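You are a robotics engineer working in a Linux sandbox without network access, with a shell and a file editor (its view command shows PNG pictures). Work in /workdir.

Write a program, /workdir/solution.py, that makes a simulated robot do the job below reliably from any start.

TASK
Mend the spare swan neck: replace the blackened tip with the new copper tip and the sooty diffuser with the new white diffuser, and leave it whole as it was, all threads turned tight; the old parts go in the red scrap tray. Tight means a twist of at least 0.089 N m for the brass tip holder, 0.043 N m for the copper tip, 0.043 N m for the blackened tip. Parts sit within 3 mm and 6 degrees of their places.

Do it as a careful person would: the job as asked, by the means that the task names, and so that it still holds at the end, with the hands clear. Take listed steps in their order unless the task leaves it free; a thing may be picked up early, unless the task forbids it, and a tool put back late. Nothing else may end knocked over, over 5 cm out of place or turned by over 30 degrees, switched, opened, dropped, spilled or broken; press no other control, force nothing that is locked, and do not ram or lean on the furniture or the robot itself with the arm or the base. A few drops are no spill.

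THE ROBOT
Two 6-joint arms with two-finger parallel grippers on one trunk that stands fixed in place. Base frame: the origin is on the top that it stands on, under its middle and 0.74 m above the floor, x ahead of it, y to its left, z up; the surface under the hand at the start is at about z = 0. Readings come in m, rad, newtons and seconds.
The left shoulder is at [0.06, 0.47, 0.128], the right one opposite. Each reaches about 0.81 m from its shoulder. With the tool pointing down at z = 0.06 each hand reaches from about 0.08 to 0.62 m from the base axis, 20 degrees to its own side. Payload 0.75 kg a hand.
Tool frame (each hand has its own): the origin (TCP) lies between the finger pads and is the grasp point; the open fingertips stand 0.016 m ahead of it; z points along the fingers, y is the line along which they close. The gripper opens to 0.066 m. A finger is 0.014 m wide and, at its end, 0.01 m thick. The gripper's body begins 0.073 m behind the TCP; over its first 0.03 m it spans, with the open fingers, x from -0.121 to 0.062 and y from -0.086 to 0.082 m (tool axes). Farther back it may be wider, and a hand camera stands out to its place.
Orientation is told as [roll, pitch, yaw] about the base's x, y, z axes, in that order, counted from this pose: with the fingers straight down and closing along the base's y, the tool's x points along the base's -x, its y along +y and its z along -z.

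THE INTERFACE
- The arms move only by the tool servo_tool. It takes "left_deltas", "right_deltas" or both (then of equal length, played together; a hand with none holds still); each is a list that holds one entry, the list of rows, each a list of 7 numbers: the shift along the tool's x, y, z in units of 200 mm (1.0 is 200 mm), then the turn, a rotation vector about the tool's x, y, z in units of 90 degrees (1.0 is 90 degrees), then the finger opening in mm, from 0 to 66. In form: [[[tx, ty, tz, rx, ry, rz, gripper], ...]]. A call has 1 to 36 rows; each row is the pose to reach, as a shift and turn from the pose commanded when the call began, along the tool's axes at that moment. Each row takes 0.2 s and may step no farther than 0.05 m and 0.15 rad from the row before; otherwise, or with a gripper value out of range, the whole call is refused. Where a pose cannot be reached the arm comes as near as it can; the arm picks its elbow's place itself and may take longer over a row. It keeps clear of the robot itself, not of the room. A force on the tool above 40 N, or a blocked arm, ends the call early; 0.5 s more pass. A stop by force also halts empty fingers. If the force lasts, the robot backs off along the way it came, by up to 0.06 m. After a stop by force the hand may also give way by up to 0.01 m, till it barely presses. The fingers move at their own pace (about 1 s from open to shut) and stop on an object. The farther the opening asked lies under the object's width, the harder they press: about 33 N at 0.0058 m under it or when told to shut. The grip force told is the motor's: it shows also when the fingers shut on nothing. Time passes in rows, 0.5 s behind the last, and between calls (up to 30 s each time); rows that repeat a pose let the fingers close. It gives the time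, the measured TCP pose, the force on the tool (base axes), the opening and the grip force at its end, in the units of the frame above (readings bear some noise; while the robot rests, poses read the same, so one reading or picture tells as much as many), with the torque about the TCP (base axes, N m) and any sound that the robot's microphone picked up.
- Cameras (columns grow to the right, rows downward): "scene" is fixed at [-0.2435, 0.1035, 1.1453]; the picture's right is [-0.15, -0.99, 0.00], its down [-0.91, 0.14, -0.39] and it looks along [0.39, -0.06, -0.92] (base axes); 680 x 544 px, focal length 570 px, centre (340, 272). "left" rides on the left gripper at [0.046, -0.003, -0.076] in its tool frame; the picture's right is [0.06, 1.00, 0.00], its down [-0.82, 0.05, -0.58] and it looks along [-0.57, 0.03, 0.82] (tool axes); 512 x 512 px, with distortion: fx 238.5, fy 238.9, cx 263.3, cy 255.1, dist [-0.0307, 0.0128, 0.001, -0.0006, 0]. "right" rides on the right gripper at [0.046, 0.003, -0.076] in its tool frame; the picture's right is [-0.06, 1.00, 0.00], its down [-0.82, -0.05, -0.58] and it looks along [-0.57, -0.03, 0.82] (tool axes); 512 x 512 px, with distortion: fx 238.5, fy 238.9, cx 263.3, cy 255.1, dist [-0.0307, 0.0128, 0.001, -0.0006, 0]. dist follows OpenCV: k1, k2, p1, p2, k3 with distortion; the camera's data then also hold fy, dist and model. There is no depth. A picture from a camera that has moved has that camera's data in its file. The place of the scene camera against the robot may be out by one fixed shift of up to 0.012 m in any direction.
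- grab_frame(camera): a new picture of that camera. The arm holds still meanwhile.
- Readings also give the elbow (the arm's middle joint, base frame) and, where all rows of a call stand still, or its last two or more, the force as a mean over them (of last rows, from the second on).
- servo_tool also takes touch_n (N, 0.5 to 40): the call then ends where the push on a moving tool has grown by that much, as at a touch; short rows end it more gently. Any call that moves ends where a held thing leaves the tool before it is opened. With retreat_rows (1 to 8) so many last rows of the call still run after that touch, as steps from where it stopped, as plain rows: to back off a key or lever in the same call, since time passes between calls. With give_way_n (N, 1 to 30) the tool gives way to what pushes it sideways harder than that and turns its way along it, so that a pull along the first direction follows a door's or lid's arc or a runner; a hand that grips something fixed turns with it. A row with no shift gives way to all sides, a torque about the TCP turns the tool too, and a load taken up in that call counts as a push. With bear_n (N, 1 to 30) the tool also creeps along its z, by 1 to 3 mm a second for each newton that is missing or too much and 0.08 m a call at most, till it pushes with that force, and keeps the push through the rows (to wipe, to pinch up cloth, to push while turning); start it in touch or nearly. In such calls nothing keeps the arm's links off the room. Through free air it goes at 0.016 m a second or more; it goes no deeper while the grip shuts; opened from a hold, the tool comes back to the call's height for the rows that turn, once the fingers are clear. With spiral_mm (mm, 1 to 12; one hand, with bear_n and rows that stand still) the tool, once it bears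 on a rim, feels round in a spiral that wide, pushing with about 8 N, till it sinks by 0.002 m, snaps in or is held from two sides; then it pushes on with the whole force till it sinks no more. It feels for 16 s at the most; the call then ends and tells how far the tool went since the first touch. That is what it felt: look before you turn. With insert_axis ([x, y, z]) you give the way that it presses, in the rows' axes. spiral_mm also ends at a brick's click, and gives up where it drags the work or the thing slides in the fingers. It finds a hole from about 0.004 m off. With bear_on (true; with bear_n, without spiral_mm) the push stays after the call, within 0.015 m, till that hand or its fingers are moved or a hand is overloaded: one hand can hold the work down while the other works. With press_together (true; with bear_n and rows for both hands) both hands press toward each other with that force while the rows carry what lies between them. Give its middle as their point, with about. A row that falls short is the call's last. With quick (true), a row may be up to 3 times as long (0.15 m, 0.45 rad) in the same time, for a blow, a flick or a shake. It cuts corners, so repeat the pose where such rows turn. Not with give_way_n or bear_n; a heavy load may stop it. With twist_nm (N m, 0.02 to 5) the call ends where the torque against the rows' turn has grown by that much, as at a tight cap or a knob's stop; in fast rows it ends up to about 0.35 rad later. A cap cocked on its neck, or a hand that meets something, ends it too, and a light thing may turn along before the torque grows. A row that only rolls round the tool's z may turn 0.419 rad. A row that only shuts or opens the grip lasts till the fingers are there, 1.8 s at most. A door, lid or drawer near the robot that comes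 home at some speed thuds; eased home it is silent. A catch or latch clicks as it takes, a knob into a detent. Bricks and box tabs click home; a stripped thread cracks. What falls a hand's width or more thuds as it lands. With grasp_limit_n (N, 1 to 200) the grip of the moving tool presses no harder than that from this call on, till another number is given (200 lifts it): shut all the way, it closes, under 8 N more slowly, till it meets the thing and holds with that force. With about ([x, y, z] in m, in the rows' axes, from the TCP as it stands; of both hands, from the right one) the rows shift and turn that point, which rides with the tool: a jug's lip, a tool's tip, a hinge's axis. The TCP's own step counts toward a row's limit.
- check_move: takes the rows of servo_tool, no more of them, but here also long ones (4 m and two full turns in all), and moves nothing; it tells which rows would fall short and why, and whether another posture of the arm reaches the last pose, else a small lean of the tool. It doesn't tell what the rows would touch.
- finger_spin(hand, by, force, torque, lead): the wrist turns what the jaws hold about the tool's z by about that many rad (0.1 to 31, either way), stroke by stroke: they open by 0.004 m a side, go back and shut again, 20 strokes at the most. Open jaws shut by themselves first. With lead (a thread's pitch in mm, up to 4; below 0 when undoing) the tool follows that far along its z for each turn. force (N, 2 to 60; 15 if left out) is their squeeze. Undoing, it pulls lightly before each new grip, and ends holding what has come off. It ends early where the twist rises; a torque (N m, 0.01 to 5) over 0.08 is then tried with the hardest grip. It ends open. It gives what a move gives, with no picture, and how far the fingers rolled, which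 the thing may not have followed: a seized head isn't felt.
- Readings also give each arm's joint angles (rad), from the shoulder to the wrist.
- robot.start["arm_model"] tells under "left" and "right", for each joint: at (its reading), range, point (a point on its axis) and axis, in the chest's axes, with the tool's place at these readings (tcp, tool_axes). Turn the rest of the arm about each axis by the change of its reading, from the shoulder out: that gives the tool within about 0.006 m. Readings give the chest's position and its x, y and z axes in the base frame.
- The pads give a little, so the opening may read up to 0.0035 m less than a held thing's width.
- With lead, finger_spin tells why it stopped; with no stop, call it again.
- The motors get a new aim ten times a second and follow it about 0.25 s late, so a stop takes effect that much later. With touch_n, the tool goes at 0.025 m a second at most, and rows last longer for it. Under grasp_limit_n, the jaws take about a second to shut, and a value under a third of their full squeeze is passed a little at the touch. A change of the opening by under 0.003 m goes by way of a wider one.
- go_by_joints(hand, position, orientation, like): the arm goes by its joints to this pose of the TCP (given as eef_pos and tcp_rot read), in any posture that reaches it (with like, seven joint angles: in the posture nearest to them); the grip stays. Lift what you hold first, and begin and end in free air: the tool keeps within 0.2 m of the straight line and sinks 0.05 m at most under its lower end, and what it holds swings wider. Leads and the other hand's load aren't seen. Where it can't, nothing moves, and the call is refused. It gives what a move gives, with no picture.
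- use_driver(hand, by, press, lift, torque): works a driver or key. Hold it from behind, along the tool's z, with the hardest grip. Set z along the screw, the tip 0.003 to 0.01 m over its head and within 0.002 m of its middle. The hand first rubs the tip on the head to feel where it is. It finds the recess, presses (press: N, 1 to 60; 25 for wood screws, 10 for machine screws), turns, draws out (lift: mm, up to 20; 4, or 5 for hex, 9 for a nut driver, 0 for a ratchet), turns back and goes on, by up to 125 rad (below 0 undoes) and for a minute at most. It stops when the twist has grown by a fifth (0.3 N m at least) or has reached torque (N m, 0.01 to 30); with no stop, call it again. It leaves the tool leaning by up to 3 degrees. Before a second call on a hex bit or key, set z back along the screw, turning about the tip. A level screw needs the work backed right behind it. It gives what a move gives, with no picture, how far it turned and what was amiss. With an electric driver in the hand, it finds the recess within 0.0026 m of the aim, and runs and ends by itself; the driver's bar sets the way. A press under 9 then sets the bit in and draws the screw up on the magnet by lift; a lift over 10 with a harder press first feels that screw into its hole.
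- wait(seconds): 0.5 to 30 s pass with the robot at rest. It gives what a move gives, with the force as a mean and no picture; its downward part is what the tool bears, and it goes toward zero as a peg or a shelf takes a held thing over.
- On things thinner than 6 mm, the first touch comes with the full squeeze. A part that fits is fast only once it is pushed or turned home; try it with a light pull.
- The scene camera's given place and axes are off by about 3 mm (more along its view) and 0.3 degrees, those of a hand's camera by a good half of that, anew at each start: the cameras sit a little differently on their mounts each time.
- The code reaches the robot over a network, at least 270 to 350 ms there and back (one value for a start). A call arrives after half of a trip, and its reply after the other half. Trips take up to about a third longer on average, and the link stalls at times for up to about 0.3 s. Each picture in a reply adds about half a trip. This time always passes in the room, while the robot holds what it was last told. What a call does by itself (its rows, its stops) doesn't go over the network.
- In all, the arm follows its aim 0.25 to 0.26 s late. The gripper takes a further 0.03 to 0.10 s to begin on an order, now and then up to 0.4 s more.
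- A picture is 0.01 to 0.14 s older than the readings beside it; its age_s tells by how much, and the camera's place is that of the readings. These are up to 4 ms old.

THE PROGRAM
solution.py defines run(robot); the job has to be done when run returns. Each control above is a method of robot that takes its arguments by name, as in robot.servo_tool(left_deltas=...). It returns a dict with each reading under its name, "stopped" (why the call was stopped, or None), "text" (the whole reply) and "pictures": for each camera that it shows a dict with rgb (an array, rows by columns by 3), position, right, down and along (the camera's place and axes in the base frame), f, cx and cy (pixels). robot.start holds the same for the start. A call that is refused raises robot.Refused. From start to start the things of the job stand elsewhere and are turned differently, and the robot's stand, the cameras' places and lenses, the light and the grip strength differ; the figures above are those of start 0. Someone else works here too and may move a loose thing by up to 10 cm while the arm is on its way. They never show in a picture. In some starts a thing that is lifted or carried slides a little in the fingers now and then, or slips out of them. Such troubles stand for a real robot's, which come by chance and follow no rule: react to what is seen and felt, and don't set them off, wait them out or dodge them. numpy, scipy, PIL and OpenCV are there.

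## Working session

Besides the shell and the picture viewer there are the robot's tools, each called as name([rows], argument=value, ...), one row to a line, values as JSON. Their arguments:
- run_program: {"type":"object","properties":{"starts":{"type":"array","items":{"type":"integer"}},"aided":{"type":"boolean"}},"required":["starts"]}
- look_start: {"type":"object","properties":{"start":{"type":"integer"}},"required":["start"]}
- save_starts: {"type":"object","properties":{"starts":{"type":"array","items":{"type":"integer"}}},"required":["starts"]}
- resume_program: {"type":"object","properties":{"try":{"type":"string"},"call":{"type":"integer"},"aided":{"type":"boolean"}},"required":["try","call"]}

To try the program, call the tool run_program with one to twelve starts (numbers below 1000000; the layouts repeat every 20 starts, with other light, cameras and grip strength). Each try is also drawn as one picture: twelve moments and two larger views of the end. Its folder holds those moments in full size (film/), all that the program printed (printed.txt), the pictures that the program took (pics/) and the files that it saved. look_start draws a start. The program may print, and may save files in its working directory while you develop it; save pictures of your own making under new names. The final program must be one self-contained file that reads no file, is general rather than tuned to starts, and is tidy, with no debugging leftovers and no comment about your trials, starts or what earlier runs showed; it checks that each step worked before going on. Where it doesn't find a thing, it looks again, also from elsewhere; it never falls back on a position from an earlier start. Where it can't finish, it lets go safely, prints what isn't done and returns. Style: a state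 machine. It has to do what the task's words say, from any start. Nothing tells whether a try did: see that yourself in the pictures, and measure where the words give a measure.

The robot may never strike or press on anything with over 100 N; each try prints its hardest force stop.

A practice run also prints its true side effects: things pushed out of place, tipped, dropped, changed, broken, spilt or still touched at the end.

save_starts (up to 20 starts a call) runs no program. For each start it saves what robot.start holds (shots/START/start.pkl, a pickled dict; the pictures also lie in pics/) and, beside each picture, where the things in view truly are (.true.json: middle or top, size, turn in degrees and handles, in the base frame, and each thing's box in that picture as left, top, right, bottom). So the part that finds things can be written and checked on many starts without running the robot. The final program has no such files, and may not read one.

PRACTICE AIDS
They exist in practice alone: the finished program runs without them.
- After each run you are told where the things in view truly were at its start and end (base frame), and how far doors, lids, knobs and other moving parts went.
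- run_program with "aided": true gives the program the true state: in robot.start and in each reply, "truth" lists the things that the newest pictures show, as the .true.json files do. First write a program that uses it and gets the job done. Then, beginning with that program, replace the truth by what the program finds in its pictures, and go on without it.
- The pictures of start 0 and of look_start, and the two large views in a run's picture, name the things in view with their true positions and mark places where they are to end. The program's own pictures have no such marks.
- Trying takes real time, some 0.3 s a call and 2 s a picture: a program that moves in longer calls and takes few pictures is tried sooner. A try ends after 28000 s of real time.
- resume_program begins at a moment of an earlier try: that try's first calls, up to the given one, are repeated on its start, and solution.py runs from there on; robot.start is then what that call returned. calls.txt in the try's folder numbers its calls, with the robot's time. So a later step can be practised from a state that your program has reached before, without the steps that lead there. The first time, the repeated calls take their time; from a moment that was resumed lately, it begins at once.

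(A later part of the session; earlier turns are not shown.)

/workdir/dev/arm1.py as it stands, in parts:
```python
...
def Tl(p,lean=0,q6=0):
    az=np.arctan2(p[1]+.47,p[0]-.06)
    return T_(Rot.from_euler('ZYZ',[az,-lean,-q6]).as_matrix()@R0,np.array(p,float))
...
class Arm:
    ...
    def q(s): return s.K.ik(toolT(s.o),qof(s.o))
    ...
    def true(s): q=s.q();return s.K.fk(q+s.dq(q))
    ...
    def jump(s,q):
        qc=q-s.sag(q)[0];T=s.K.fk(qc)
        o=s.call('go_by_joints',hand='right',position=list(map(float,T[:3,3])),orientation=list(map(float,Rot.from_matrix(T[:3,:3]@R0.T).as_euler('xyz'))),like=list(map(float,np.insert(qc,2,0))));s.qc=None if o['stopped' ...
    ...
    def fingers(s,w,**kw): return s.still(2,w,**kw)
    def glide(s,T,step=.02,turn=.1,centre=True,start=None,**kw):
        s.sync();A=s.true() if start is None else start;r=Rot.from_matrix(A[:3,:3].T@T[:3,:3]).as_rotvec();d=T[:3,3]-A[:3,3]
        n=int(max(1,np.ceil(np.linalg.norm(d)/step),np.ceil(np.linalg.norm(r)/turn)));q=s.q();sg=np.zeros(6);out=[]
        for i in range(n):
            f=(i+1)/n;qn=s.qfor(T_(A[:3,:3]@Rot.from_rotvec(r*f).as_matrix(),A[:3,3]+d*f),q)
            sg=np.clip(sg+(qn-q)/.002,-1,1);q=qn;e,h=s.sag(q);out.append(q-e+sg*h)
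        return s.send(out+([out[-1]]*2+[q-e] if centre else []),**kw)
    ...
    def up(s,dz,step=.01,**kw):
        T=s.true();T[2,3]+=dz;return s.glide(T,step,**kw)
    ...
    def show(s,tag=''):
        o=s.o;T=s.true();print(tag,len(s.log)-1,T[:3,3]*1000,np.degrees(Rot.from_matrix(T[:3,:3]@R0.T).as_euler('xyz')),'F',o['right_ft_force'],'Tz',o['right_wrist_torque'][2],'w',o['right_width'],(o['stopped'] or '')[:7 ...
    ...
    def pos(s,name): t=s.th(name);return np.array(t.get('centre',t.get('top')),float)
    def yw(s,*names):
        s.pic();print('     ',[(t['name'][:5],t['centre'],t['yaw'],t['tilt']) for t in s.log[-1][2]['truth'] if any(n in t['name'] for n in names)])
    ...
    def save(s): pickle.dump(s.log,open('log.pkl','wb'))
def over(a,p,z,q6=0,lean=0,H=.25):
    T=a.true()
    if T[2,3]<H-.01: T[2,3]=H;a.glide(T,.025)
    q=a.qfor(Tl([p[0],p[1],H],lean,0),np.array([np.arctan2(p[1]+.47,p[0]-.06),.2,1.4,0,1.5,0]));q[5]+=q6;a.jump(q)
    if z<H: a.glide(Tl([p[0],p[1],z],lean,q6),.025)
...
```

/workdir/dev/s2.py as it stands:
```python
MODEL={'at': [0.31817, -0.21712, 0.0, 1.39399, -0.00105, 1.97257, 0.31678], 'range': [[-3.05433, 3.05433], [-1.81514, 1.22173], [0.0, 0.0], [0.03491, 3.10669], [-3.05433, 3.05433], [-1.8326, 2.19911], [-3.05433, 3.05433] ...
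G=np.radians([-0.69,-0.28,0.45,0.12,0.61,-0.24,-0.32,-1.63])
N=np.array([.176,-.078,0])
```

```bash
cd /workdir && cat runs/026_start2/printed.txt | cut -c1-260; cut -c1-200 runs/026_start2/calls.txt | sed -n 445,480p; ls runs/026_start2 runs/026_start2/pics | head -50; python3 - <<'E'
import pickle
log=pickle.load(open('runs/026_start2/log.pkl','rb'))
for i,(n,kw,o) in enumerate(log[:30]):
    print(i,n,o.get('clock'),o.get('right_eef_pos'),o.get('right_width'),o.get('right_grip_force'),o.get('right_ft_force'),o.get('stopped'))
E
```

```text
      [('coppe', [0.171, -0.081, 0.179], -37.0, 0)]
      [('nicke', [0.294, -0.268, 0.042], -145.0, 0)]
  settle 1 [ 0.  -0.3 -0.8 -0.2  0.2  0.1]
grip 9 [ 294.  -268.3   55.2] [-0.   0.1 40.9] F [1.3, 1.5, 0.5] Tz -0.01 w 0.0268  
      [('nicke', [0.293, -0.266, 0.042], -145.0, 0)]
      [('coppe', [0.171, -0.081, 0.179], -37.0, 0), ('nicke', [0.292, -0.264, 0.042], -153.0, 0)]
inhand [-121.3  182.4  227.2]
z240 17 [ 52.8 -29.1 335.8] [-0.   0.5 90.8] F [-0.7, -0.8, -1.2] Tz -0.01 w 0.0  
      [('coppe', [0.171, -0.081, 0.179], -37.0, 0), ('nicke', [0.292, -0.264, 0.042], -153.0, 0)]
z220 20 [ 53.  -21.9 327.8] [-0.1  0.1 90.9] F [-0.5, 6.1, 3.5] Tz -0.01 w 0.0  
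      [('coppe', [0.171, -0.081, 0.179], -37.0, 0), ('nicke', [0.292, -0.264, 0.042], -153.0, 0)]
z200 23 [ 53.  -15.7 325.3] [-0.1 -0.4 90.8] F [0.1, 0.1, -0.9] Tz 0.02 w 0.0  
      [('coppe', [0.171, -0.081, 0.179], -37.0, 0), ('nicke', [0.292, -0.264, 0.042], -153.0, 0)]
z185 26 [ 52.8  -9.6 317.6] [-0.  -0.2 90.7] F [0.7, 4.0, 2.6] Tz 0.0 w 0.0  
      [('coppe', [0.171, -0.081, 0.179], -37.0, 0), ('nicke', [0.292, -0.264, 0.042], -153.0, 0)]
z175 29 [ 52.7 -12.9 307.3] [-0.1 -1.  90.9] F [0.5, -3.3, -2.1] Tz 0.02 w 0.0  
      [('coppe', [0.171, -0.081, 0.179], -37.0, 0), ('nicke', [0.292, -0.264, 0.042], -153.0, 0)]
z170 32 [ 52.6 -10.7 304.5] [ 0.1 -0.6 90.9] F [0.2, -1.3, 0.4] Tz -0.01 w 0.0  
      [('coppe', [0.171, -0.081, 0.179], -37.0, 0), ('nicke', [0.292, -0.264, 0.042], -153.0, 0)]
z166 35 [ 52.6  -2.1 308. ] [-0.1 -0.2 90.9] F [1.1, -4.4, -2.8] Tz -0.02 w 0.0  
      [('coppe', [0.171, -0.081, 0.179], -37.0, 0), ('nicke', [0.292, -0.264, 0.042], -153.0, 0)]
z163 38 [ 52.4   1.4 301.1] [-0.1  0.2 90.9] F [0.5, 1.1, 0.1] Tz 0.01 w 0.0  
      [('coppe', [0.171, -0.081, 0.179], -37.0, 0), ('nicke', [0.292, -0.264, 0.042], -153.0, 0)]
z160 41 [ 52.1 -10.5 304.7] [-0.  -1.1 90.9] F [-0.1, 1.5, 0.2] Tz 0.02 w 0.0  
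      [('coppe', [0.171, -0.081, 0.179], -37.0, 0), ('nicke', [0.292, -0.264, 0.042], -153.0, 0)]
z157 44 [ 52.6   1.9 304.4] [ 0.1 -0.5 91. ] F [-1.0, -4.8, -2.9] Tz 0.01 w 0.0  
      [('coppe', [0.171, -0.081, 0.179], -37.0, 0), ('nicke', [0.292, -0.264, 0.042], -153.0, 0)]
z154 47 [ 52.4  -5.7 295. ] [-0.2 -0.4 90.9] F [0.1, -1.4, -0.6] Tz 0.04 w 0.0  
      [('coppe', [0.171, -0.081, 0.179], -37.0, 0), ('nicke', [0.292, -0.264, 0.042], -153.0, 0)]
z152 50 [ 51.9   4.2 301. ] [ 0.1 -0.1 91. ] F [0.7, 2.2, 1.7] Tz -0.03 w 0.0  
      [('coppe', [0.171, -0.081, 0.179], -37.0, 0), ('nicke', [0.292, -0.264, 0.042], -153.0, 0)]
z150 53 [ 52.4   6.4 293.1] [-0.1  0.6 90.8] F [0.4, -3.8, -1.0] Tz -0.01 w 0.0  
      [('coppe', [0.171, -0.081, 0.179], -37.0, 0), ('nicke', [0.292, -0.264, 0.042], -153.0, 0)]
      [('nicke', [0.292, -0.264, 0.042], -153.0, 0)]
445 815.7 s wait
446 816.0 s grab_frame
447 819.0 s servo_tool
448 820.3 s wait
449 820.7 s grab_frame
450 822.8 s servo_tool
451 823.1 s grab_frame
452 824.4 s go_by_joints
453 826.5 s servo_tool
454 829.8 s go_by_joints
455 832.5 s servo_tool
456 832.8 s grab_frame
457 836.0 s servo_tool
458 837.6 s servo_tool
459 838.0 s grab_frame
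460 840.7 s servo_tool
461 842.5 s go_by_joints
462 844.2 s servo_tool
463 844.5 s grab_frame
464 855.1 s servo_tool
465 863.2 s servo_tool
466 870.1 s servo_tool
467 870.4 s grab_frame
468 880.1 s servo_tool
469 886.0 s servo_tool
470 886.4 s grab_frame
471 895.9 s servo_tool
472 900.9 s servo_tool
473 901.2 s grab_frame
474 911.3 s servo_tool
475 915.4 s servo_tool
476 915.8 s grab_frame
477 925.5 s servo_tool
478 928.6 s servo_tool
479 928.9 s grab_frame
480 938.7 s servo_tool
runs/026_start2:
calls.txt
film
film.png
log.pkl
pics
printed.txt
solution.py

runs/026_start2/pics:
513_right.json
513_right.png
515_right.json
515_right.png
521_right.json
521_right.png
524_right.json
524_right.png
528_right.json
528_right.png
532_right.json
532_right.png
536_right.json
536_right.png
539_right.json
539_right.png
542_right.json
542_right.png
546_right.json
546_right.png
549_right.json
549_right.png
552_right.json
552_right.png
555_right.json
555_right.png
559_right.json
559_right.png
562_right.json
562_right.png
565_right.json
565_right.png
568_right.json
568_right.png
572_right.json
572_right.png
576_right.json
576_right.png
0 start 820.7 [0.1685, -0.0789, 0.1892] 0.0082 32.8 [-1.6, -1.3, 1.3] None
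1 servo_tool 822.8 [0.1686, -0.0788, 0.1892] 0.05 0.0 [-1.1, 0.8, -0.6] None
2 grab_frame None None None None None None
3 go_by_joints 824.4 [0.1687, -0.0788, 0.1892] 0.05 0.0 [-0.8, 0.3, 0.1] None
4 servo_tool 826.5 [0.1682, -0.0771, 0.2482] 0.05 0.0 [1.4, 1.8, 0.5] None
5 go_by_joints 829.8 [0.2953, -0.2619, 0.2461] 0.05 0.0 [2.0, 2.2, 1.7] None
6 servo_tool 832.5 [0.2939, -0.2649, 0.1178] 0.05 0.1 [0.5, 0.1, -1.3] None
7 grab_frame None None None None None None
8 servo_tool 836.0 [0.2933, -0.2644, 0.0534] 0.05 0.0 [0.7, 1.7, 0.1] None
9 servo_tool 837.6 [0.2933, -0.2644, 0.0534] 0.0268 32.8 [1.3, 1.5, 0.5] None
10 grab_frame None None None None None None
11 servo_tool 840.7 [0.2943, -0.2627, 0.2076] 0.0 26.2 [0.6, 0.2, 0.7] stopped in row 8 (right hand): the held thing left the tool; the commanded pose is now the measured one
12 go_by_joints 842.5 [0.1687, -0.0802, 0.2818] 0.0 25.8 [-2.6, -3.0, -2.7] None
13 servo_tool 844.2 [0.1672, -0.0775, 0.2661] 0.0 26.3 [0.3, -2.1, -1.5] None
14 grab_frame None None None None None None
15 servo_tool 855.1 [0.1212, -0.019, 0.3219] 0.0 26.0 [-0.4, 1.6, -0.1] None
16 servo_tool 863.2 [0.0763, -0.0202, 0.3242] 0.0 26.3 [-0.1, 0.9, -0.5] None
17 servo_tool 870.1 [0.0477, -0.0255, 0.3327] 0.0 26.2 [-0.7, -0.8, -1.2] None
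18 grab_frame None None None None None None
19 servo_tool 880.1 [0.0484, -0.0219, 0.3308] 0.0 25.9 [0.8, -5.0, -3.8] None
20 servo_tool 886.0 [0.0479, -0.0184, 0.3247] 0.0 26.1 [-0.5, 6.1, 3.5] None
21 grab_frame None None None None None None
22 servo_tool 895.9 [0.0477, -0.0135, 0.3231] 0.0 25.5 [0.5, -3.1, -2.1] None
23 servo_tool 900.9 [0.0478, -0.0122, 0.3221] 0.0 25.5 [0.1, 0.1, -0.9] None
24 grab_frame None None None None None None
25 servo_tool 911.3 [0.0479, -0.0056, 0.31] 0.0 25.8 [-0.3, 2.1, 1.2] None
26 servo_tool 915.4 [0.0475, -0.0062, 0.3143] 0.0 26.0 [0.7, 4.0, 2.6] None
27 grab_frame None None None None None None
28 servo_tool 925.5 [0.0477, -0.0098, 0.3039] 0.0 26.0 [-0.1, -5.2, -3.6] None
29 servo_tool 928.6 [0.0475, -0.0095, 0.304] 0.0 25.7 [0.5, -3.3, -2.1] None
```

View /workdir/runs/026_start2/film.png

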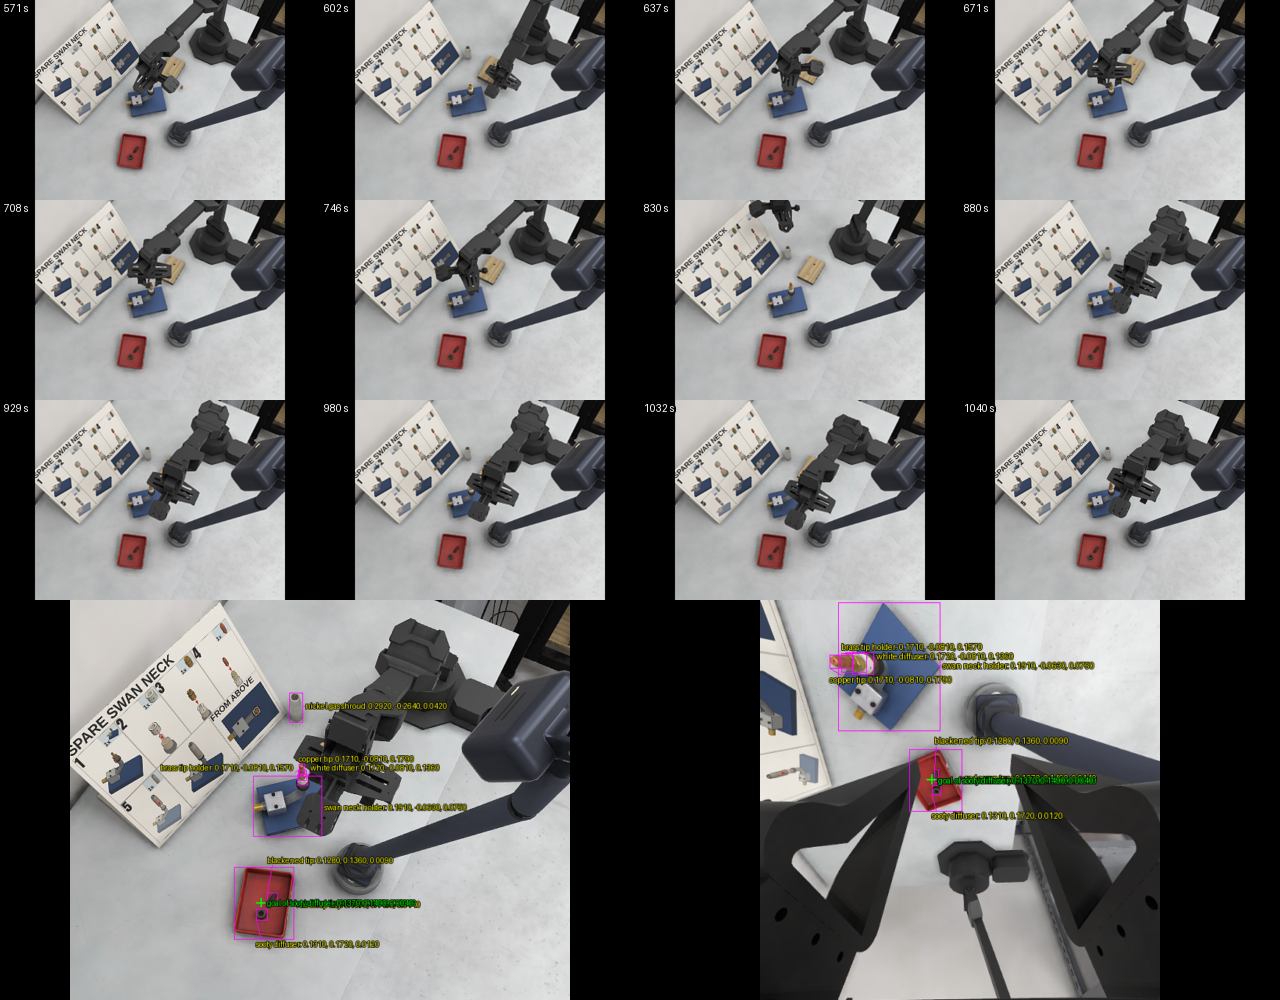

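```bash
cd /workdir && python3 - <<'E'
import pickle
log=pickle.load(open('runs/026_start2/log.pkl','rb'))
print(log[11][2]['text'])
print(log[9][2]['text'])
for t in log[10][2]['truth']: print(t)
E
python3 dev/mont.py runs/026_start2/pics/515_right.png runs/026_start2/pics/521_right.png runs/026_start2/pics/524_right.png -c 3 -s 512 -o v/m.png; cat dev/mont.py dev/plot.py
```

```text
clock: 840.7
left_eef_pos: [0.3005, 0.47, 0.3451]
left_tcp_rot: [-0.002, 0.009, 0.002]
left_ft_force: [1.0, -1.2, -0.3]
left_wrist_torque: [0.02, -0.03, 0.01]
left_width: 0.0659
left_grip_force: 0.1
left_joint angles: [-0.002, -0.312, 0.0, 1.497, 0.003, 1.967, 0.0]
left_elbow: [0.0239, 0.4678, 0.4323]
right_eef_pos: [0.2943, -0.2627, 0.2076]
right_tcp_rot: [-0.002, -0.012, 0.724]
right_ft_force: [0.6, 0.2, 0.7]
right_wrist_torque: [-0.04, 0.11, -0.03]
right_width: 0.0
right_grip_force: 26.2
right_joint angles: [0.726, -0.157, 0.0, 1.817, -0.002, 1.471, 0.0]
right_elbow: [0.07, -0.4615, 0.4368]
right joints allow a turn about the tool's z of: [2.967, -2.967]
chest position: [-0.0, 0.0002, 0.1281]
chest axes: [[1.0, 0.0, 0.0], [0.0, 1.0, 0.0], [0.0, 0.0, 1.0]]
stopped in row 8 (right hand): the held thing left the tool; the commanded pose is now the measured one
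clock: 837.6
left_eef_pos: [0.3005, 0.47, 0.3451]
left_tcp_rot: [-0.002, 0.009, 0.002]
left_ft_force: [0.1, 1.0, -0.1]
left_mean force: [-0.04, 0.09, -0.08]
left_wrist_torque: [0.04, 0.01, 0.01]
left_width: 0.0659
left_grip_force: 0.0
left_joint angles: [-0.002, -0.312, 0.0, 1.497, 0.003, 1.967, 0.0]
left_elbow: [0.0239, 0.4678, 0.4323]
right_eef_pos: [0.2933, -0.2644, 0.0534]
right_tcp_rot: [-0.002, -0.003, 0.723]
right_ft_force: [1.3, 1.5, 0.5]
right_mean force: [1.45, 1.41, 0.27]
right_wrist_torque: [-0.04, 0.04, -0.01]
right_width: 0.0268
right_grip_force: 32.8
right_joint angles: [0.723, 0.021, 0.0, 2.166, -0.002, 0.951, 0.002]
right_elbow: [0.1106, -0.4263, 0.4299]
right joints allow a turn about the tool's z of: [2.967, -2.967]
chest position: [-0.0, 0.0002, 0.1281]
chest axes: [[1.0, 0.0, 0.0], [0.0, 1.0, 0.0], [0.0, 0.0, 1.0]]
{'name': 'swan neck holder', 'centre': [0.191, -0.063, 0.075], 'size': [0.163, 0.11, 0.15], 'yaw': -138.0, 'tilt': 0, 'foot_top_z': [0.0, 0.15]}
{'name': 'white diffuser', 'centre': [0.172, -0.081, 0.136], 'size': [0.02, 0.02, 0.016], 'yaw': -85.0, 'tilt': 0, 'foot_top_z': [0.128, 0.144]}
{'name': 'copper tip', 'centre': [0.171, -0.081, 0.179], 'size': [0.01, 0.01, 0.03], 'yaw': -37.0, 'tilt': 0, 'foot_top_z': [0.164, 0.194]}
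{'name': 'nickel gas shroud', 'centre': [0.293, -0.266, 0.042], 'size': [0.028, 0.028, 0.084], 'yaw': -145.0, 'tilt': 0, 'foot_top_z': [0.0, 0.084]}
{'name': 'blackened tip', 'centre': [0.128, 0.136, 0.009], 'size': [0.01, 0.01, 0.03], 'yaw': 175.0, 'tilt': 90, 'foot_top_z': [0.003, 0.015]}
{'name': 'sooty diffuser', 'centre': [0.131, 0.172, 0.012], 'size': [0.02, 0.02, 0.016], 'yaw': -139.0, 'tilt': 0, 'foot_top_z': [0.004, 0.02]}
{'name': 'red scrap tray', 'top': [0.137, 0.149, 0.004], 'size': [0.12, 0.09], 'yaw': -69.0}
{'name': 'spares board', 'centre': [0.167, -0.254, 0.013], 'size': [0.12, 0.08, 0.026], 'yaw': -91.0, 'tilt': 0, 'foot_top_z': [0.0, 0.026]}
{'name': 'neck leaflet', 'centre': [0.449, -0.071, 0.133], 'size': [0.42, 0.193, 0.265], 'yaw': -101.0, 'tilt': 0, 'foot_top_z': [0.0, 0.265]}
{'name': 'red scrap tray', 'centre': [0.137, 0.149, 0.014], 'size': [0.13, 0.1, 0.028], 'yaw': -69.0, 'tilt': 0, 'foot_top_z': [0.0, 0.028]}
import sys,glob
from PIL import Image, ImageDraw
def mont(files,out,cols=4,size=None,crop=None):
    ims=[Image.open(f).convert('RGB') for f in files]
    if crop: ims=[i.crop(crop) for i in ims]
    if size: ims=[i.resize((size,int(size*i.height/i.width)),Image.LANCZOS) for i in ims]
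    w=max(i.width for i in ims);h=max(i.height for i in ims)
    rows=(len(ims)+cols-1)//cols
    W=Image.new('RGB',(w*min(cols,len(ims)),h*rows))
    for j,(im,f) in enumerate(zip(ims,files)):
        ImageDraw.Draw(im).text((3,im.height-12),f.split('/')[-1],fill=(255,255,0))
        W.paste(im,(j%cols*w,j//cols*h))
    W.save(out)
if __name__=='__main__':
    import argparse
    a=argparse.ArgumentParser();a.add_argument('f',nargs='+');a.add_argument('-o',default='v/m.png');a.add_argument('-c',type=int,default=4);a.add_argument('-s',type=int);a.add_argument('-k')
    a=a.parse_args()
    mont(a.f,a.o,a.c,a.s,tuple(map(int,a.k.split(','))) if a.k else None)
import numpy as np,cv2
def panel(series,W=260,H=220,title='',xl=None,yl=None):
    im=np.full((H,W,3),255,np.uint8)
    X=np.concatenate([s[0] for s in series]);Y=np.concatenate([s[1] for s in series])
    xl=xl or (X.min(),X.max()+1e-9);yl=yl or (Y.min(),Y.max()+1e-9)
    f=lambda x,y:(int(10+(x-xl[0])/(xl[1]-xl[0])*(W-20)),int(H-10-(y-yl[0])/(yl[1]-yl[0])*(H-30)))
    cv2.line(im,f(xl[0],0),f(xl[1],0),(200,200,200));cv2.line(im,f(0,yl[0]),f(0,yl[1]),(200,200,200))
    for k,s in enumerate(series):
        c=[(200,0,0),(0,0,220),(0,150,0),(0,0,0),(180,0,180),(0,150,200)][k%6];p=[f(x,y) for x,y in zip(s[0],s[1])]
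        for i,q in enumerate(p):
            cv2.circle(im,q,2,c,-1)
            if i and (len(s)<3 or s[2]): cv2.line(im,p[i-1],q,c)
    cv2.putText(im,title+' y[%.3g,%.3g]'%tuple(yl),(5,12),0,.4,(0,0,0));return im
def grid(ims,c,out): cv2.imwrite(out,np.vstack([np.hstack(ims[i:i+c]) for i in range(0,len(ims),c)]))
```

```bash
cd /workdir && cat dev/arm1.py dev/s2.py - > solution.py <<'E'
def run(robot):
    a=Arm(robot,MODEL,G);a.yw('nickel')
    for k in range(8):
        a.up(.02,step=.025,centre=False);a.show('up');a.yw('nickel')
    a.save()
E
```

```text
(no output)
```

resume_program(try="026_start2", call=458, aided=true)

```text
start 2: the program ran to its end; ended at 853 s after 18 calls; force stops 0; side effects: tn nozzle is still touched; picture: runs/027_start2/film.png
truly, at the start (base frame, m): swan neck holder middle [0.197, -0.062, 0.075], turned -143.0 degrees; white diffuser middle [0.168, -0.227, 0.028], turned -92.0 degrees; copper tip middle [0.087, -0.198, 0.015], turned -148.0 degrees; nickel gas shroud middle [0.176, -0.078, 0.154], turned -143.0 degrees; blackened tip middle [0.176, -0.078, 0.179], turned -143.0 degrees; red scrap tray top [0.137, 0.149, 0.004], turned -69.0 degrees; spares board middle [0.167, -0.255, 0.013], turned -92.0 degrees; neck leaflet middle [0.449, -0.071, 0.133], turned -101.0 degrees
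truly, at the end (base frame, m): swan neck holder middle [0.191, -0.063, 0.075], turned -138.0 degrees; white diffuser middle [0.172, -0.081, 0.136], turned -85.0 degrees; brass tip holder middle [0.171, -0.081, 0.157], turned 73.0 degrees; copper tip middle [0.171, -0.081, 0.179], turned -37.0 degrees; nickel gas shroud middle [0.292, -0.267, 0.176], turned -155.0 degrees; blackened tip middle [0.128, 0.136, 0.009], turned 175.0 degrees; sooty diffuser middle [0.131, 0.172, 0.012], turned -139.0 degrees; red scrap tray top [0.137, 0.149, 0.004], turned -69.0 degrees; spares board middle [0.167, -0.254, 0.013], turned -91.0 degrees; neck leaflet middle [0.449, -0.071, 0.133], turned -101.0 degrees
      [('nicke', [0.293, -0.266, 0.042], -145.0, 0)]
up 3 [ 293.5 -268.6   73.7] [ 0.1  0.1 40.9] F [0.6, 2.2, -2.2] Tz -0.01 w 0.0281  
      [('nicke', [0.292, -0.266, 0.042], -155.0, 1)]
up 5 [ 293.  -268.8   92. ] [ 0.1  0.2 40.9] F [-0.2, 0.2, -3.5] Tz 0.0 w 0.0262  
      [('nicke', [0.291, -0.267, 0.06], -155.0, 1)]
up 7 [ 292.4 -269.1  110.4] [ 0.1  0.2 40.9] F [-0.4, 0.4, -3.8] Tz -0.01 w 0.0262  
      [('nicke', [0.291, -0.268, 0.078], -155.0, 1)]
up 9 [ 292.8 -268.4  129.3] [ 0.1  0.2 41. ] F [-0.2, 0.1, -4.1] Tz 0.0 w 0.0262  
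      [('nicke', [0.292, -0.267, 0.098], -155.0, 1)]
up 11 [ 293.2 -268.1  149.6] [ 0.1  0.2 41. ] F [0.2, 1.3, -3.3] Tz -0.02 w 0.0262  
      [('nicke', [0.292, -0.267, 0.117], -155.0, 1)]
up 13 [ 292.9 -267.8  168.4] [ 0.1  0.2 41. ] F [-0.4, 1.3, -4.4] Tz -0.03 w 0.0262  
      [('nicke', [0.292, -0.267, 0.136], -155.0, 1)]
up 15 [ 292.6 -268.   188.2] [ 0.1  0.2 41. ] F [0.6, 0.1, -3.5] Tz -0.03 w 0.0262  
      [('nicke', [0.292, -0.267, 0.156], -155.0, 1)]
up 17 [ 293.2 -267.5  208.2] [ 0.1  0.2 40.9] F [0.8, -0.2, -3.5] Tz 0.0 w 0.0262  
      [('nicke', [0.292, -0.267, 0.176], -155.0, 1)]
```

```bash
cd /workdir && python3 - <<'E'
import pickle
log=pickle.load(open('runs/027_start2/log.pkl','rb'))
for i,(n,kw,o) in enumerate(log[:30]):
    print(i,n,o.get('clock'),o.get('right_eef_pos'),o.get('right_width'),o.get('right_grip_force'),o.get('right_ft_force'),o.get('stopped'))
E
cat > /tmp/body.py <<'E'
def run(robot):
    a=Arm(robot,MODEL,G);a.yw('nickel')
    for k in range(12):
        a.up(.003,step=.025,centre=False);a.show('up');print(a.o['right_grip_force'],a.o['clock'],end='');a.yw('nickel')
    a.save()
E
cat dev/arm1.py dev/s2.py /tmp/body.py > solution.py
```

```text
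0 start 837.5 [0.2933, -0.2648, 0.0531] 0.0267 32.8 [0.3, 0.7, 0.3] None
1 grab_frame None None None None None None
2 go_by_joints 839.2 [0.2934, -0.2647, 0.0531] 0.0267 32.9 [-0.2, 1.6, 2.4] None
3 servo_tool 840.3 [0.2928, -0.2648, 0.0718] 0.0281 0.9 [0.6, 2.2, -2.2] None
4 grab_frame None None None None None None
5 servo_tool 841.9 [0.2923, -0.265, 0.09] 0.0262 32.9 [-0.2, 0.2, -3.5] None
6 grab_frame None None None None None None
7 servo_tool 843.5 [0.2917, -0.2653, 0.1084] 0.0262 32.6 [-0.4, 0.4, -3.8] None
8 grab_frame None None None None None None
9 servo_tool 845.1 [0.2922, -0.2645, 0.1272] 0.0262 32.6 [-0.2, 0.1, -4.1] None
10 grab_frame None None None None None None
11 servo_tool 847.0 [0.2926, -0.2642, 0.1475] 0.0262 33.6 [0.2, 1.3, -3.3] None
12 grab_frame None None None None None None
13 servo_tool 848.6 [0.2924, -0.2638, 0.1662] 0.0262 33.1 [-0.4, 1.3, -4.4] None
14 grab_frame None None None None None None
15 servo_tool 850.2 [0.2922, -0.2639, 0.186] 0.0262 33.1 [0.6, 0.1, -3.5] None
16 grab_frame None None None None None None
17 servo_tool 851.9 [0.2929, -0.2634, 0.2059] 0.0262 33.5 [0.8, -0.2, -3.5] None
18 grab_frame None None None None None None
```

resume_program(try="026_start2", call=458, aided=true)

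```text
start 2: the program ran to its end; ended at 859 s after 26 calls; force stops 0; side effects: tn nozzle is still touched; picture: runs/028_start2/film.png
truly, at the start (base frame, m): swan neck holder middle [0.197, -0.062, 0.075], turned -143.0 degrees; white diffuser middle [0.168, -0.227, 0.028], turned -92.0 degrees; copper tip middle [0.087, -0.198, 0.015], turned -148.0 degrees; nickel gas shroud middle [0.176, -0.078, 0.154], turned -143.0 degrees; blackened tip middle [0.176, -0.078, 0.179], turned -143.0 degrees; red scrap tray top [0.137, 0.149, 0.004], turned -69.0 degrees; spares board middle [0.167, -0.255, 0.013], turned -92.0 degrees; neck leaflet middle [0.449, -0.071, 0.133], turned -101.0 degrees
truly, at the end (base frame, m): swan neck holder middle [0.191, -0.063, 0.075], turned -138.0 degrees; white diffuser middle [0.172, -0.081, 0.136], turned -85.0 degrees; brass tip holder middle [0.171, -0.081, 0.157], turned 73.0 degrees; copper tip middle [0.171, -0.081, 0.179], turned -37.0 degrees; nickel gas shroud middle [0.295, -0.265, 0.067], turned -147.0 degrees; blackened tip middle [0.128, 0.136, 0.009], turned 175.0 degrees; sooty diffuser middle [0.131, 0.172, 0.012], turned -139.0 degrees; red scrap tray top [0.137, 0.149, 0.004], turned -69.0 degrees; spares board middle [0.167, -0.254, 0.013], turned -91.0 degrees; neck leaflet middle [0.449, -0.071, 0.133], turned -101.0 degrees; red scrap tray middle [0.137, 0.149, 0.014], turned -69.0 degrees
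      [('nicke', [0.293, -0.266, 0.042], -145.0, 0)]
up 3 [ 293.7 -268.7   57.8] [-0.   0.3 40.8] F [-0.1, -0.5, -4.2] Tz -0.04 w 0.0267  
33.4 840.3      [('nicke', [0.293, -0.267, 0.045], -145.0, 0)]
up 5 [ 293.3 -269.2   60.1] [-0.   0.3 40.8] F [0.2, 1.1, -0.7] Tz 0.0 w 0.0266  
32.9 841.9      [('nicke', [0.292, -0.267, 0.043], -147.0, 0)]
up 7 [ 293.4 -268.9   62.5] [-0.   0.3 40.9] F [0.1, 0.5, -3.9] Tz -0.02 w 0.0266  
33.1 843.6      [('nicke', [0.292, -0.267, 0.046], -147.0, 0)]
up 9 [ 293.8 -268.5   65. ] [-0.   0.3 40.9] F [0.0, 0.5, -3.6] Tz 0.01 w 0.0266  
33.3 845.2      [('nicke', [0.293, -0.267, 0.048], -147.0, 0)]
up 11 [ 294.  -268.5   67.9] [-0.   0.3 40.9] F [0.2, -0.8, -3.0] Tz 0.01 w 0.0266  
32.9 847.0      [('nicke', [0.293, -0.267, 0.051], -147.0, 0)]
up 13 [ 294.1 -268.2   69.9] [-0.   0.3 40.9] F [-0.4, 0.0, -3.9] Tz -0.04 w 0.0266  
33.5 848.7      [('nicke', [0.293, -0.267, 0.053], -147.0, 0)]
up 15 [ 294.6 -268.    72.2] [-0.   0.3 40.9] F [1.0, -0.8, -4.3] Tz 0.01 w 0.0266  
33.6 850.2      [('nicke', [0.293, -0.266, 0.055], -147.0, 0)]
up 17 [ 294.9 -267.6   74.9] [-0.   0.3 40.9] F [0.3, 0.1, -4.5] Tz 0.02 w 0.0266  
33.0 851.9      [('nicke', [0.294, -0.266, 0.058], -147.0, 0)]
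up 19 [ 295.6 -267.3   77.5] [-0.   0.3 40.9] F [-0.3, 0.4, -3.6] Tz 0.01 w 0.0266  
33.4 853.5      [('nicke', [0.294, -0.265, 0.061], -147.0, 0)]
up 21 [ 295.9 -266.8   79.9] [-0.   0.3 40.9] F [0.4, 0.7, -4.7] Tz -0.06 w 0.0266  
33.4 855.1      [('nicke', [0.295, -0.265, 0.063], -147.0, 0)]
up 23 [ 296.3 -266.6   81.8] [-0.   0.3 40.9] F [0.5, 0.5, -3.1] Tz -0.02 w 0.0266  
33.1 856.8      [('nicke', [0.295, -0.265, 0.065], -147.0, 0)]
up 25 [ 296.  -266.9   83.6] [-0.   0.3 40.9] F [0.7, -0.1, -3.3] Tz 0.01 w 0.0266  
33.4 858.4      [('nicke', [0.295, -0.265, 0.067], -147.0, 0)]
```

```bash
cd /workdir && cat > /tmp/body.py <<'E'
def run(robot):
    a=Arm(robot,MODEL,G);a.yw('copper');n=np.array([.171,-.081,0])
    over(a,n,.27,H=.28);a.yw('nickel','copper');d=a.true()[:3,3]-a.pos('nickel');print('inhand',d*1000)
    assert np.linalg.norm(d)<.04
    for z in (.245,.235,.22,.2,.185,.175,.17,.166,.163,.16,.157,.154,.152,.150):
        a.glide(Tl([n[0]+d[0],n[1]+d[1],z+d[2]]),.003,centre=z>.18);a.show('z%.0f'%(z*1000));a.yw('nickel','copper')
    a.jump(a.q());a.fingers(50);a.up(.06);a.yw('nickel')
    a.save()
E
cat dev/arm1.py dev/s2.py /tmp/body.py > solution.py
```

```text
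(no output)
```

resume_program(try="028_start2", call=483, aided=true)

```text
start 2: the program ran to its end; ended at 905 s after 38 calls; force stops 0; side effects: none; picture: runs/029_start2/film.png
truly, at the start (base frame, m): swan neck holder middle [0.197, -0.062, 0.075], turned -143.0 degrees; white diffuser middle [0.168, -0.227, 0.028], turned -92.0 degrees; copper tip middle [0.087, -0.198, 0.015], turned -148.0 degrees; nickel gas shroud middle [0.176, -0.078, 0.154], turned -143.0 degrees; blackened tip middle [0.176, -0.078, 0.179], turned -143.0 degrees; red scrap tray top [0.137, 0.149, 0.004], turned -69.0 degrees; spares board middle [0.167, -0.255, 0.013], turned -92.0 degrees; neck leaflet middle [0.449, -0.071, 0.133], turned -101.0 degrees
truly, at the end (base frame, m): swan neck holder middle [0.191, -0.063, 0.075], turned -138.0 degrees; copper tip middle [0.171, -0.081, 0.179], turned -36.0 degrees; nickel gas shroud middle [0.171, -0.081, 0.154], turned -118.0 degrees; blackened tip middle [0.128, 0.136, 0.009], turned 175.0 degrees; sooty diffuser middle [0.131, 0.172, 0.012], turned -139.0 degrees; red scrap tray top [0.137, 0.149, 0.004], turned -69.0 degrees; spares board middle [0.167, -0.254, 0.013], turned -91.0 degrees; neck leaflet middle [0.449, -0.071, 0.133], turned -101.0 degrees; red scrap tray middle [0.137, 0.149, 0.014], turned -69.0 degrees
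    [('coppe', [0.171, -0.081, 0.179], -37.0, 0), ('nicke', [0.171, -0.082, 0.245], -117.0, 1)]
z235 9 [172.2 -80.5 257. ] [ 0.1  0.1 74. ] F [-0.2, 0.8, -0.5] Tz 0.01 w 0.0264  
      [('coppe', [0.171, -0.081, 0.179], -37.0, 0), ('nicke', [0.171, -0.082, 0.235], -117.0, 1)]
z220 11 [171.9 -81.5 243.8] [ 0.1  0.  74. ] F [-1.0, -2.6, -2.8] Tz -0.04 w 0.0264  
      [('coppe', [0.171, -0.081, 0.179], -37.0, 0), ('nicke', [0.171, -0.083, 0.221], -117.0, 1)]
z200 13 [171.7 -80.7 222.7] [-0.1  0.3 74. ] F [0.0, 0.0, -1.2] Tz -0.04 w 0.0264  
      [('coppe', [0.171, -0.081, 0.179], -37.0, 0), ('nicke', [0.17, -0.082, 0.2], -117.0, 0)]
z185 15 [171.8 -80.3 207.7] [ 0.   0.  73.9] F [0.3, 0.3, -3.0] Tz 0.02 w 0.0264  
      [('coppe', [0.171, -0.081, 0.179], -37.0, 0), ('nicke', [0.171, -0.081, 0.185], -117.0, 1)]
z175 17 [172.6 -81.  199.4] [ 0.   0.  73.9] F [0.5, 1.7, 0.5] Tz 0.02 w 0.0264  
      [('coppe', [0.171, -0.081, 0.179], -37.0, 0), ('nicke', [0.171, -0.082, 0.176], -117.0, 0)]
z170 19 [172.2 -81.2 191.4] [-0.1  0.  73.9] F [0.5, 0.8, 1.2] Tz -0.03 w 0.0264  
      [('coppe', [0.171, -0.081, 0.179], -37.0, 0), ('nicke', [0.171, -0.082, 0.168], -117.0, 1)]
z166 21 [172.5 -81.1 189.5] [-0.1  0.  73.9] F [1.5, 1.3, 1.1] Tz 0.01 w 0.0264  
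      [('coppe', [0.171, -0.081, 0.179], -37.0, 0), ('nicke', [0.171, -0.082, 0.166], -118.0, 1)]
z163 23 [172.8 -81.1 185.2] [-0.1  0.1 73.8] F [0.5, -0.1, 3.0] Tz 0.01 w 0.0264  
      [('coppe', [0.171, -0.081, 0.179], -37.0, 0), ('nicke', [0.171, -0.082, 0.162], -118.0, 1)]
z160 25 [172.8 -81.2 182.2] [-0.1 -0.  73.8] F [1.0, 1.1, 8.1] Tz -0.01 w 0.0264  
      [('coppe', [0.171, -0.081, 0.179], -36.0, 0), ('nicke', [0.171, -0.082, 0.159], -118.0, 1)]
z157 27 [173.  -80.9 182. ] [-0.1 -0.1 73.9] F [1.1, -1.2, 7.0] Tz 0.08 w 0.0264  
      [('coppe', [0.171, -0.081, 0.179], -37.0, 0), ('nicke', [0.171, -0.081, 0.159], -118.0, 1)]
z154 29 [173.  -80.4 178.6] [-0.1 -0.4 73.8] F [1.8, 2.0, 9.6] Tz 0.03 w 0.0265  
      [('coppe', [0.171, -0.081, 0.179], -37.0, 0), ('nicke', [0.171, -0.081, 0.155], -118.0, 0)]
z152 31 [173.1 -80.2 177.9] [-0.2 -0.4 73.8] F [1.0, 0.3, 8.8] Tz 0.01 w 0.0265  
      [('coppe', [0.171, -0.081, 0.179], -36.0, 0), ('nicke', [0.171, -0.081, 0.155], -118.0, 0)]
z150 33 [172.9 -80.2 176.9] [-0.2 -0.5 74. ] F [0.6, -0.3, 13.5] Tz 0.03 w 0.0265  
      [('coppe', [0.171, -0.081, 0.179], -36.0, 0), ('nicke', [0.171, -0.081, 0.154], -118.0, 0)]
      [('nicke', [0.171, -0.081, 0.154], -118.0, 0)]
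```

```bash
cd /workdir && python3 - <<'E'
import pickle,glob,json
log=pickle.load(open('runs/029_start2/log.pkl','rb'))
print([ (i,l) for i,(n,kw,o) in enumerate(log) for l in o['text'].split('\n') if 'heard' in l])
import numpy as np
for s in range(20):
    t=json.load(open(glob.glob(f'shots/{s}/pics/*scene*.true.json')[0]))
    t=t if isinstance(t,list) else t.get('things',t)
    print(s,[(x['name'][:6],x['size']) for x in t if x['name'][:4] in('swan','spar','nick','whit','copp')])
E
ls runs/004_start2/pics | grep png | tr '\n' ' '; python3 dev/mont.py $(ls runs/004_start2/pics/*right.png | head -24) -c 6 -s 320 -o v/m.png
```

```text
[]
0 [('swan n', [0.163, 0.11, 0.15]), ('white ', [0.02, 0.02, 0.016]), ('copper', [0.01, 0.01, 0.03]), ('nickel', [0.028, 0.028, 0.084]), ('spares', [0.12, 0.08, 0.026])]
1 [('swan n', [0.163, 0.11, 0.15]), ('white ', [0.02, 0.02, 0.016]), ('copper', [0.01, 0.01, 0.03]), ('nickel', [0.028, 0.028, 0.084]), ('spares', [0.12, 0.08, 0.026])]
2 [('swan n', [0.163, 0.11, 0.15]), ('white ', [0.02, 0.02, 0.016]), ('copper', [0.01, 0.01, 0.03]), ('nickel', [0.028, 0.028, 0.084]), ('spares', [0.12, 0.08, 0.026])]
3 [('swan n', [0.163, 0.11, 0.15]), ('white ', [0.02, 0.02, 0.016]), ('copper', [0.01, 0.01, 0.03]), ('nickel', [0.028, 0.028, 0.084]), ('spares', [0.12, 0.08, 0.026])]
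4 [('swan n', [0.163, 0.11, 0.15]), ('white ', [0.02, 0.02, 0.016]), ('copper', [0.01, 0.01, 0.03]), ('nickel', [0.028, 0.028, 0.084]), ('spares', [0.12, 0.08, 0.026])]
5 [('swan n', [0.163, 0.11, 0.15]), ('white ', [0.02, 0.02, 0.016]), ('copper', [0.01, 0.01, 0.03]), ('nickel', [0.028, 0.028, 0.084]), ('spares', [0.12, 0.08, 0.026])]
6 [('swan n', [0.163, 0.11, 0.15]), ('white ', [0.02, 0.02, 0.016]), ('copper', [0.01, 0.01, 0.03]), ('nickel', [0.028, 0.028, 0.084]), ('spares', [0.12, 0.08, 0.026])]
7 [('swan n', [0.163, 0.11, 0.15]), ('white ', [0.02, 0.02, 0.016]), ('copper', [0.01, 0.01, 0.03]), ('nickel', [0.028, 0.028, 0.084]), ('spares', [0.12, 0.08, 0.026])]
8 [('swan n', [0.163, 0.11, 0.15]), ('white ', [0.02, 0.02, 0.016]), ('copper', [0.01, 0.01, 0.03]), ('nickel', [0.028, 0.028, 0.084]), ('spares', [0.12, 0.08, 0.026])]
9 [('swan n', [0.163, 0.11, 0.15]), ('white ', [0.02, 0.02, 0.016]), ('nickel', [0.028, 0.028, 0.084]), ('spares', [0.12, 0.08, 0.026])]
10 [('swan n', [0.163, 0.11, 0.15]), ('white ', [0.02, 0.02, 0.016]), ('nickel', [0.028, 0.028, 0.084]), ('spares', [0.12, 0.08, 0.026])]
11 [('swan n', [0.163, 0.11, 0.15]), ('white ', [0.02, 0.02, 0.016]), ('copper', [0.01, 0.01, 0.03]), ('nickel', [0.028, 0.028, 0.084]), ('spares', [0.12, 0.08, 0.026])]
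12 [('swan n', [0.163, 0.11, 0.15]), ('white ', [0.02, 0.02, 0.016]), ('copper', [0.01, 0.01, 0.03]), ('nickel', [0.028, 0.028, 0.084]), ('spares', [0.12, 0.08, 0.026])]
13 [('swan n', [0.163, 0.11, 0.15]), ('white ', [0.02, 0.02, 0.016]), ('copper', [0.01, 0.01, 0.03]), ('nickel', [0.028, 0.028, 0.084]), ('spares', [0.12, 0.08, 0.026])]
14 [('swan n', [0.163, 0.11, 0.15]), ('white ', [0.02, 0.02, 0.016]), ('copper', [0.01, 0.01, 0.03]), ('nickel', [0.028, 0.028, 0.084]), ('spares', [0.12, 0.08, 0.026])]
15 [('swan n', [0.163, 0.11, 0.15]), ('white ', [0.02, 0.02, 0.016]), ('copper', [0.01, 0.01, 0.03]), ('nickel', [0.028, 0.028, 0.084]), ('spares', [0.12, 0.08, 0.026])]
16 [('swan n', [0.163, 0.11, 0.15]), ('white ', [0.02, 0.02, 0.016]), ('copper', [0.01, 0.01, 0.03]), ('nickel', [0.028, 0.028, 0.084]), ('spares', [0.12, 0.08, 0.026])]
17 [('swan n', [0.163, 0.11, 0.15]), ('white ', [0.02, 0.02, 0.016]), ('copper', [0.01, 0.01, 0.03]), ('nickel', [0.028, 0.028, 0.084]), ('spares', [0.12, 0.08, 0.026])]
18 [('swan n', [0.163, 0.11, 0.15]), ('white ', [0.02, 0.02, 0.016]), ('copper', [0.01, 0.01, 0.03]), ('nickel', [0.028, 0.028, 0.084]), ('spares', [0.12, 0.08, 0.026])]
19 [('swan n', [0.163, 0.11, 0.15]), ('white ', [0.02, 0.02, 0.016]), ('copper', [0.01, 0.01, 0.03]), ('nickel', [0.028, 0.028, 0.084]), ('spares', [0.12, 0.08, 0.026])]
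000_left.png 000_right.png 000_scene.png 010_right.png 020_right.png 029_right.png 038_right.png 048_right.png 057_right.png 067_right.png 070_right.png 074_right.png 078_right.png 081_right.png 085_right.png 088_right.png 092_right.png 096_right.png 100_right.png 103_right.png 107_right.png 110_right.png 114_right.png 117_right.png 121_right.png 124_right.png 128_right.png 131_right.png 135_right.png 138_right.png 142_right.png 145_right.png 149_right.png 152_right.png 156_right.png 159_right.png 162_right.png 166_right.png 169_right.png 173_right.png 176_right.png 179_right.png 
```

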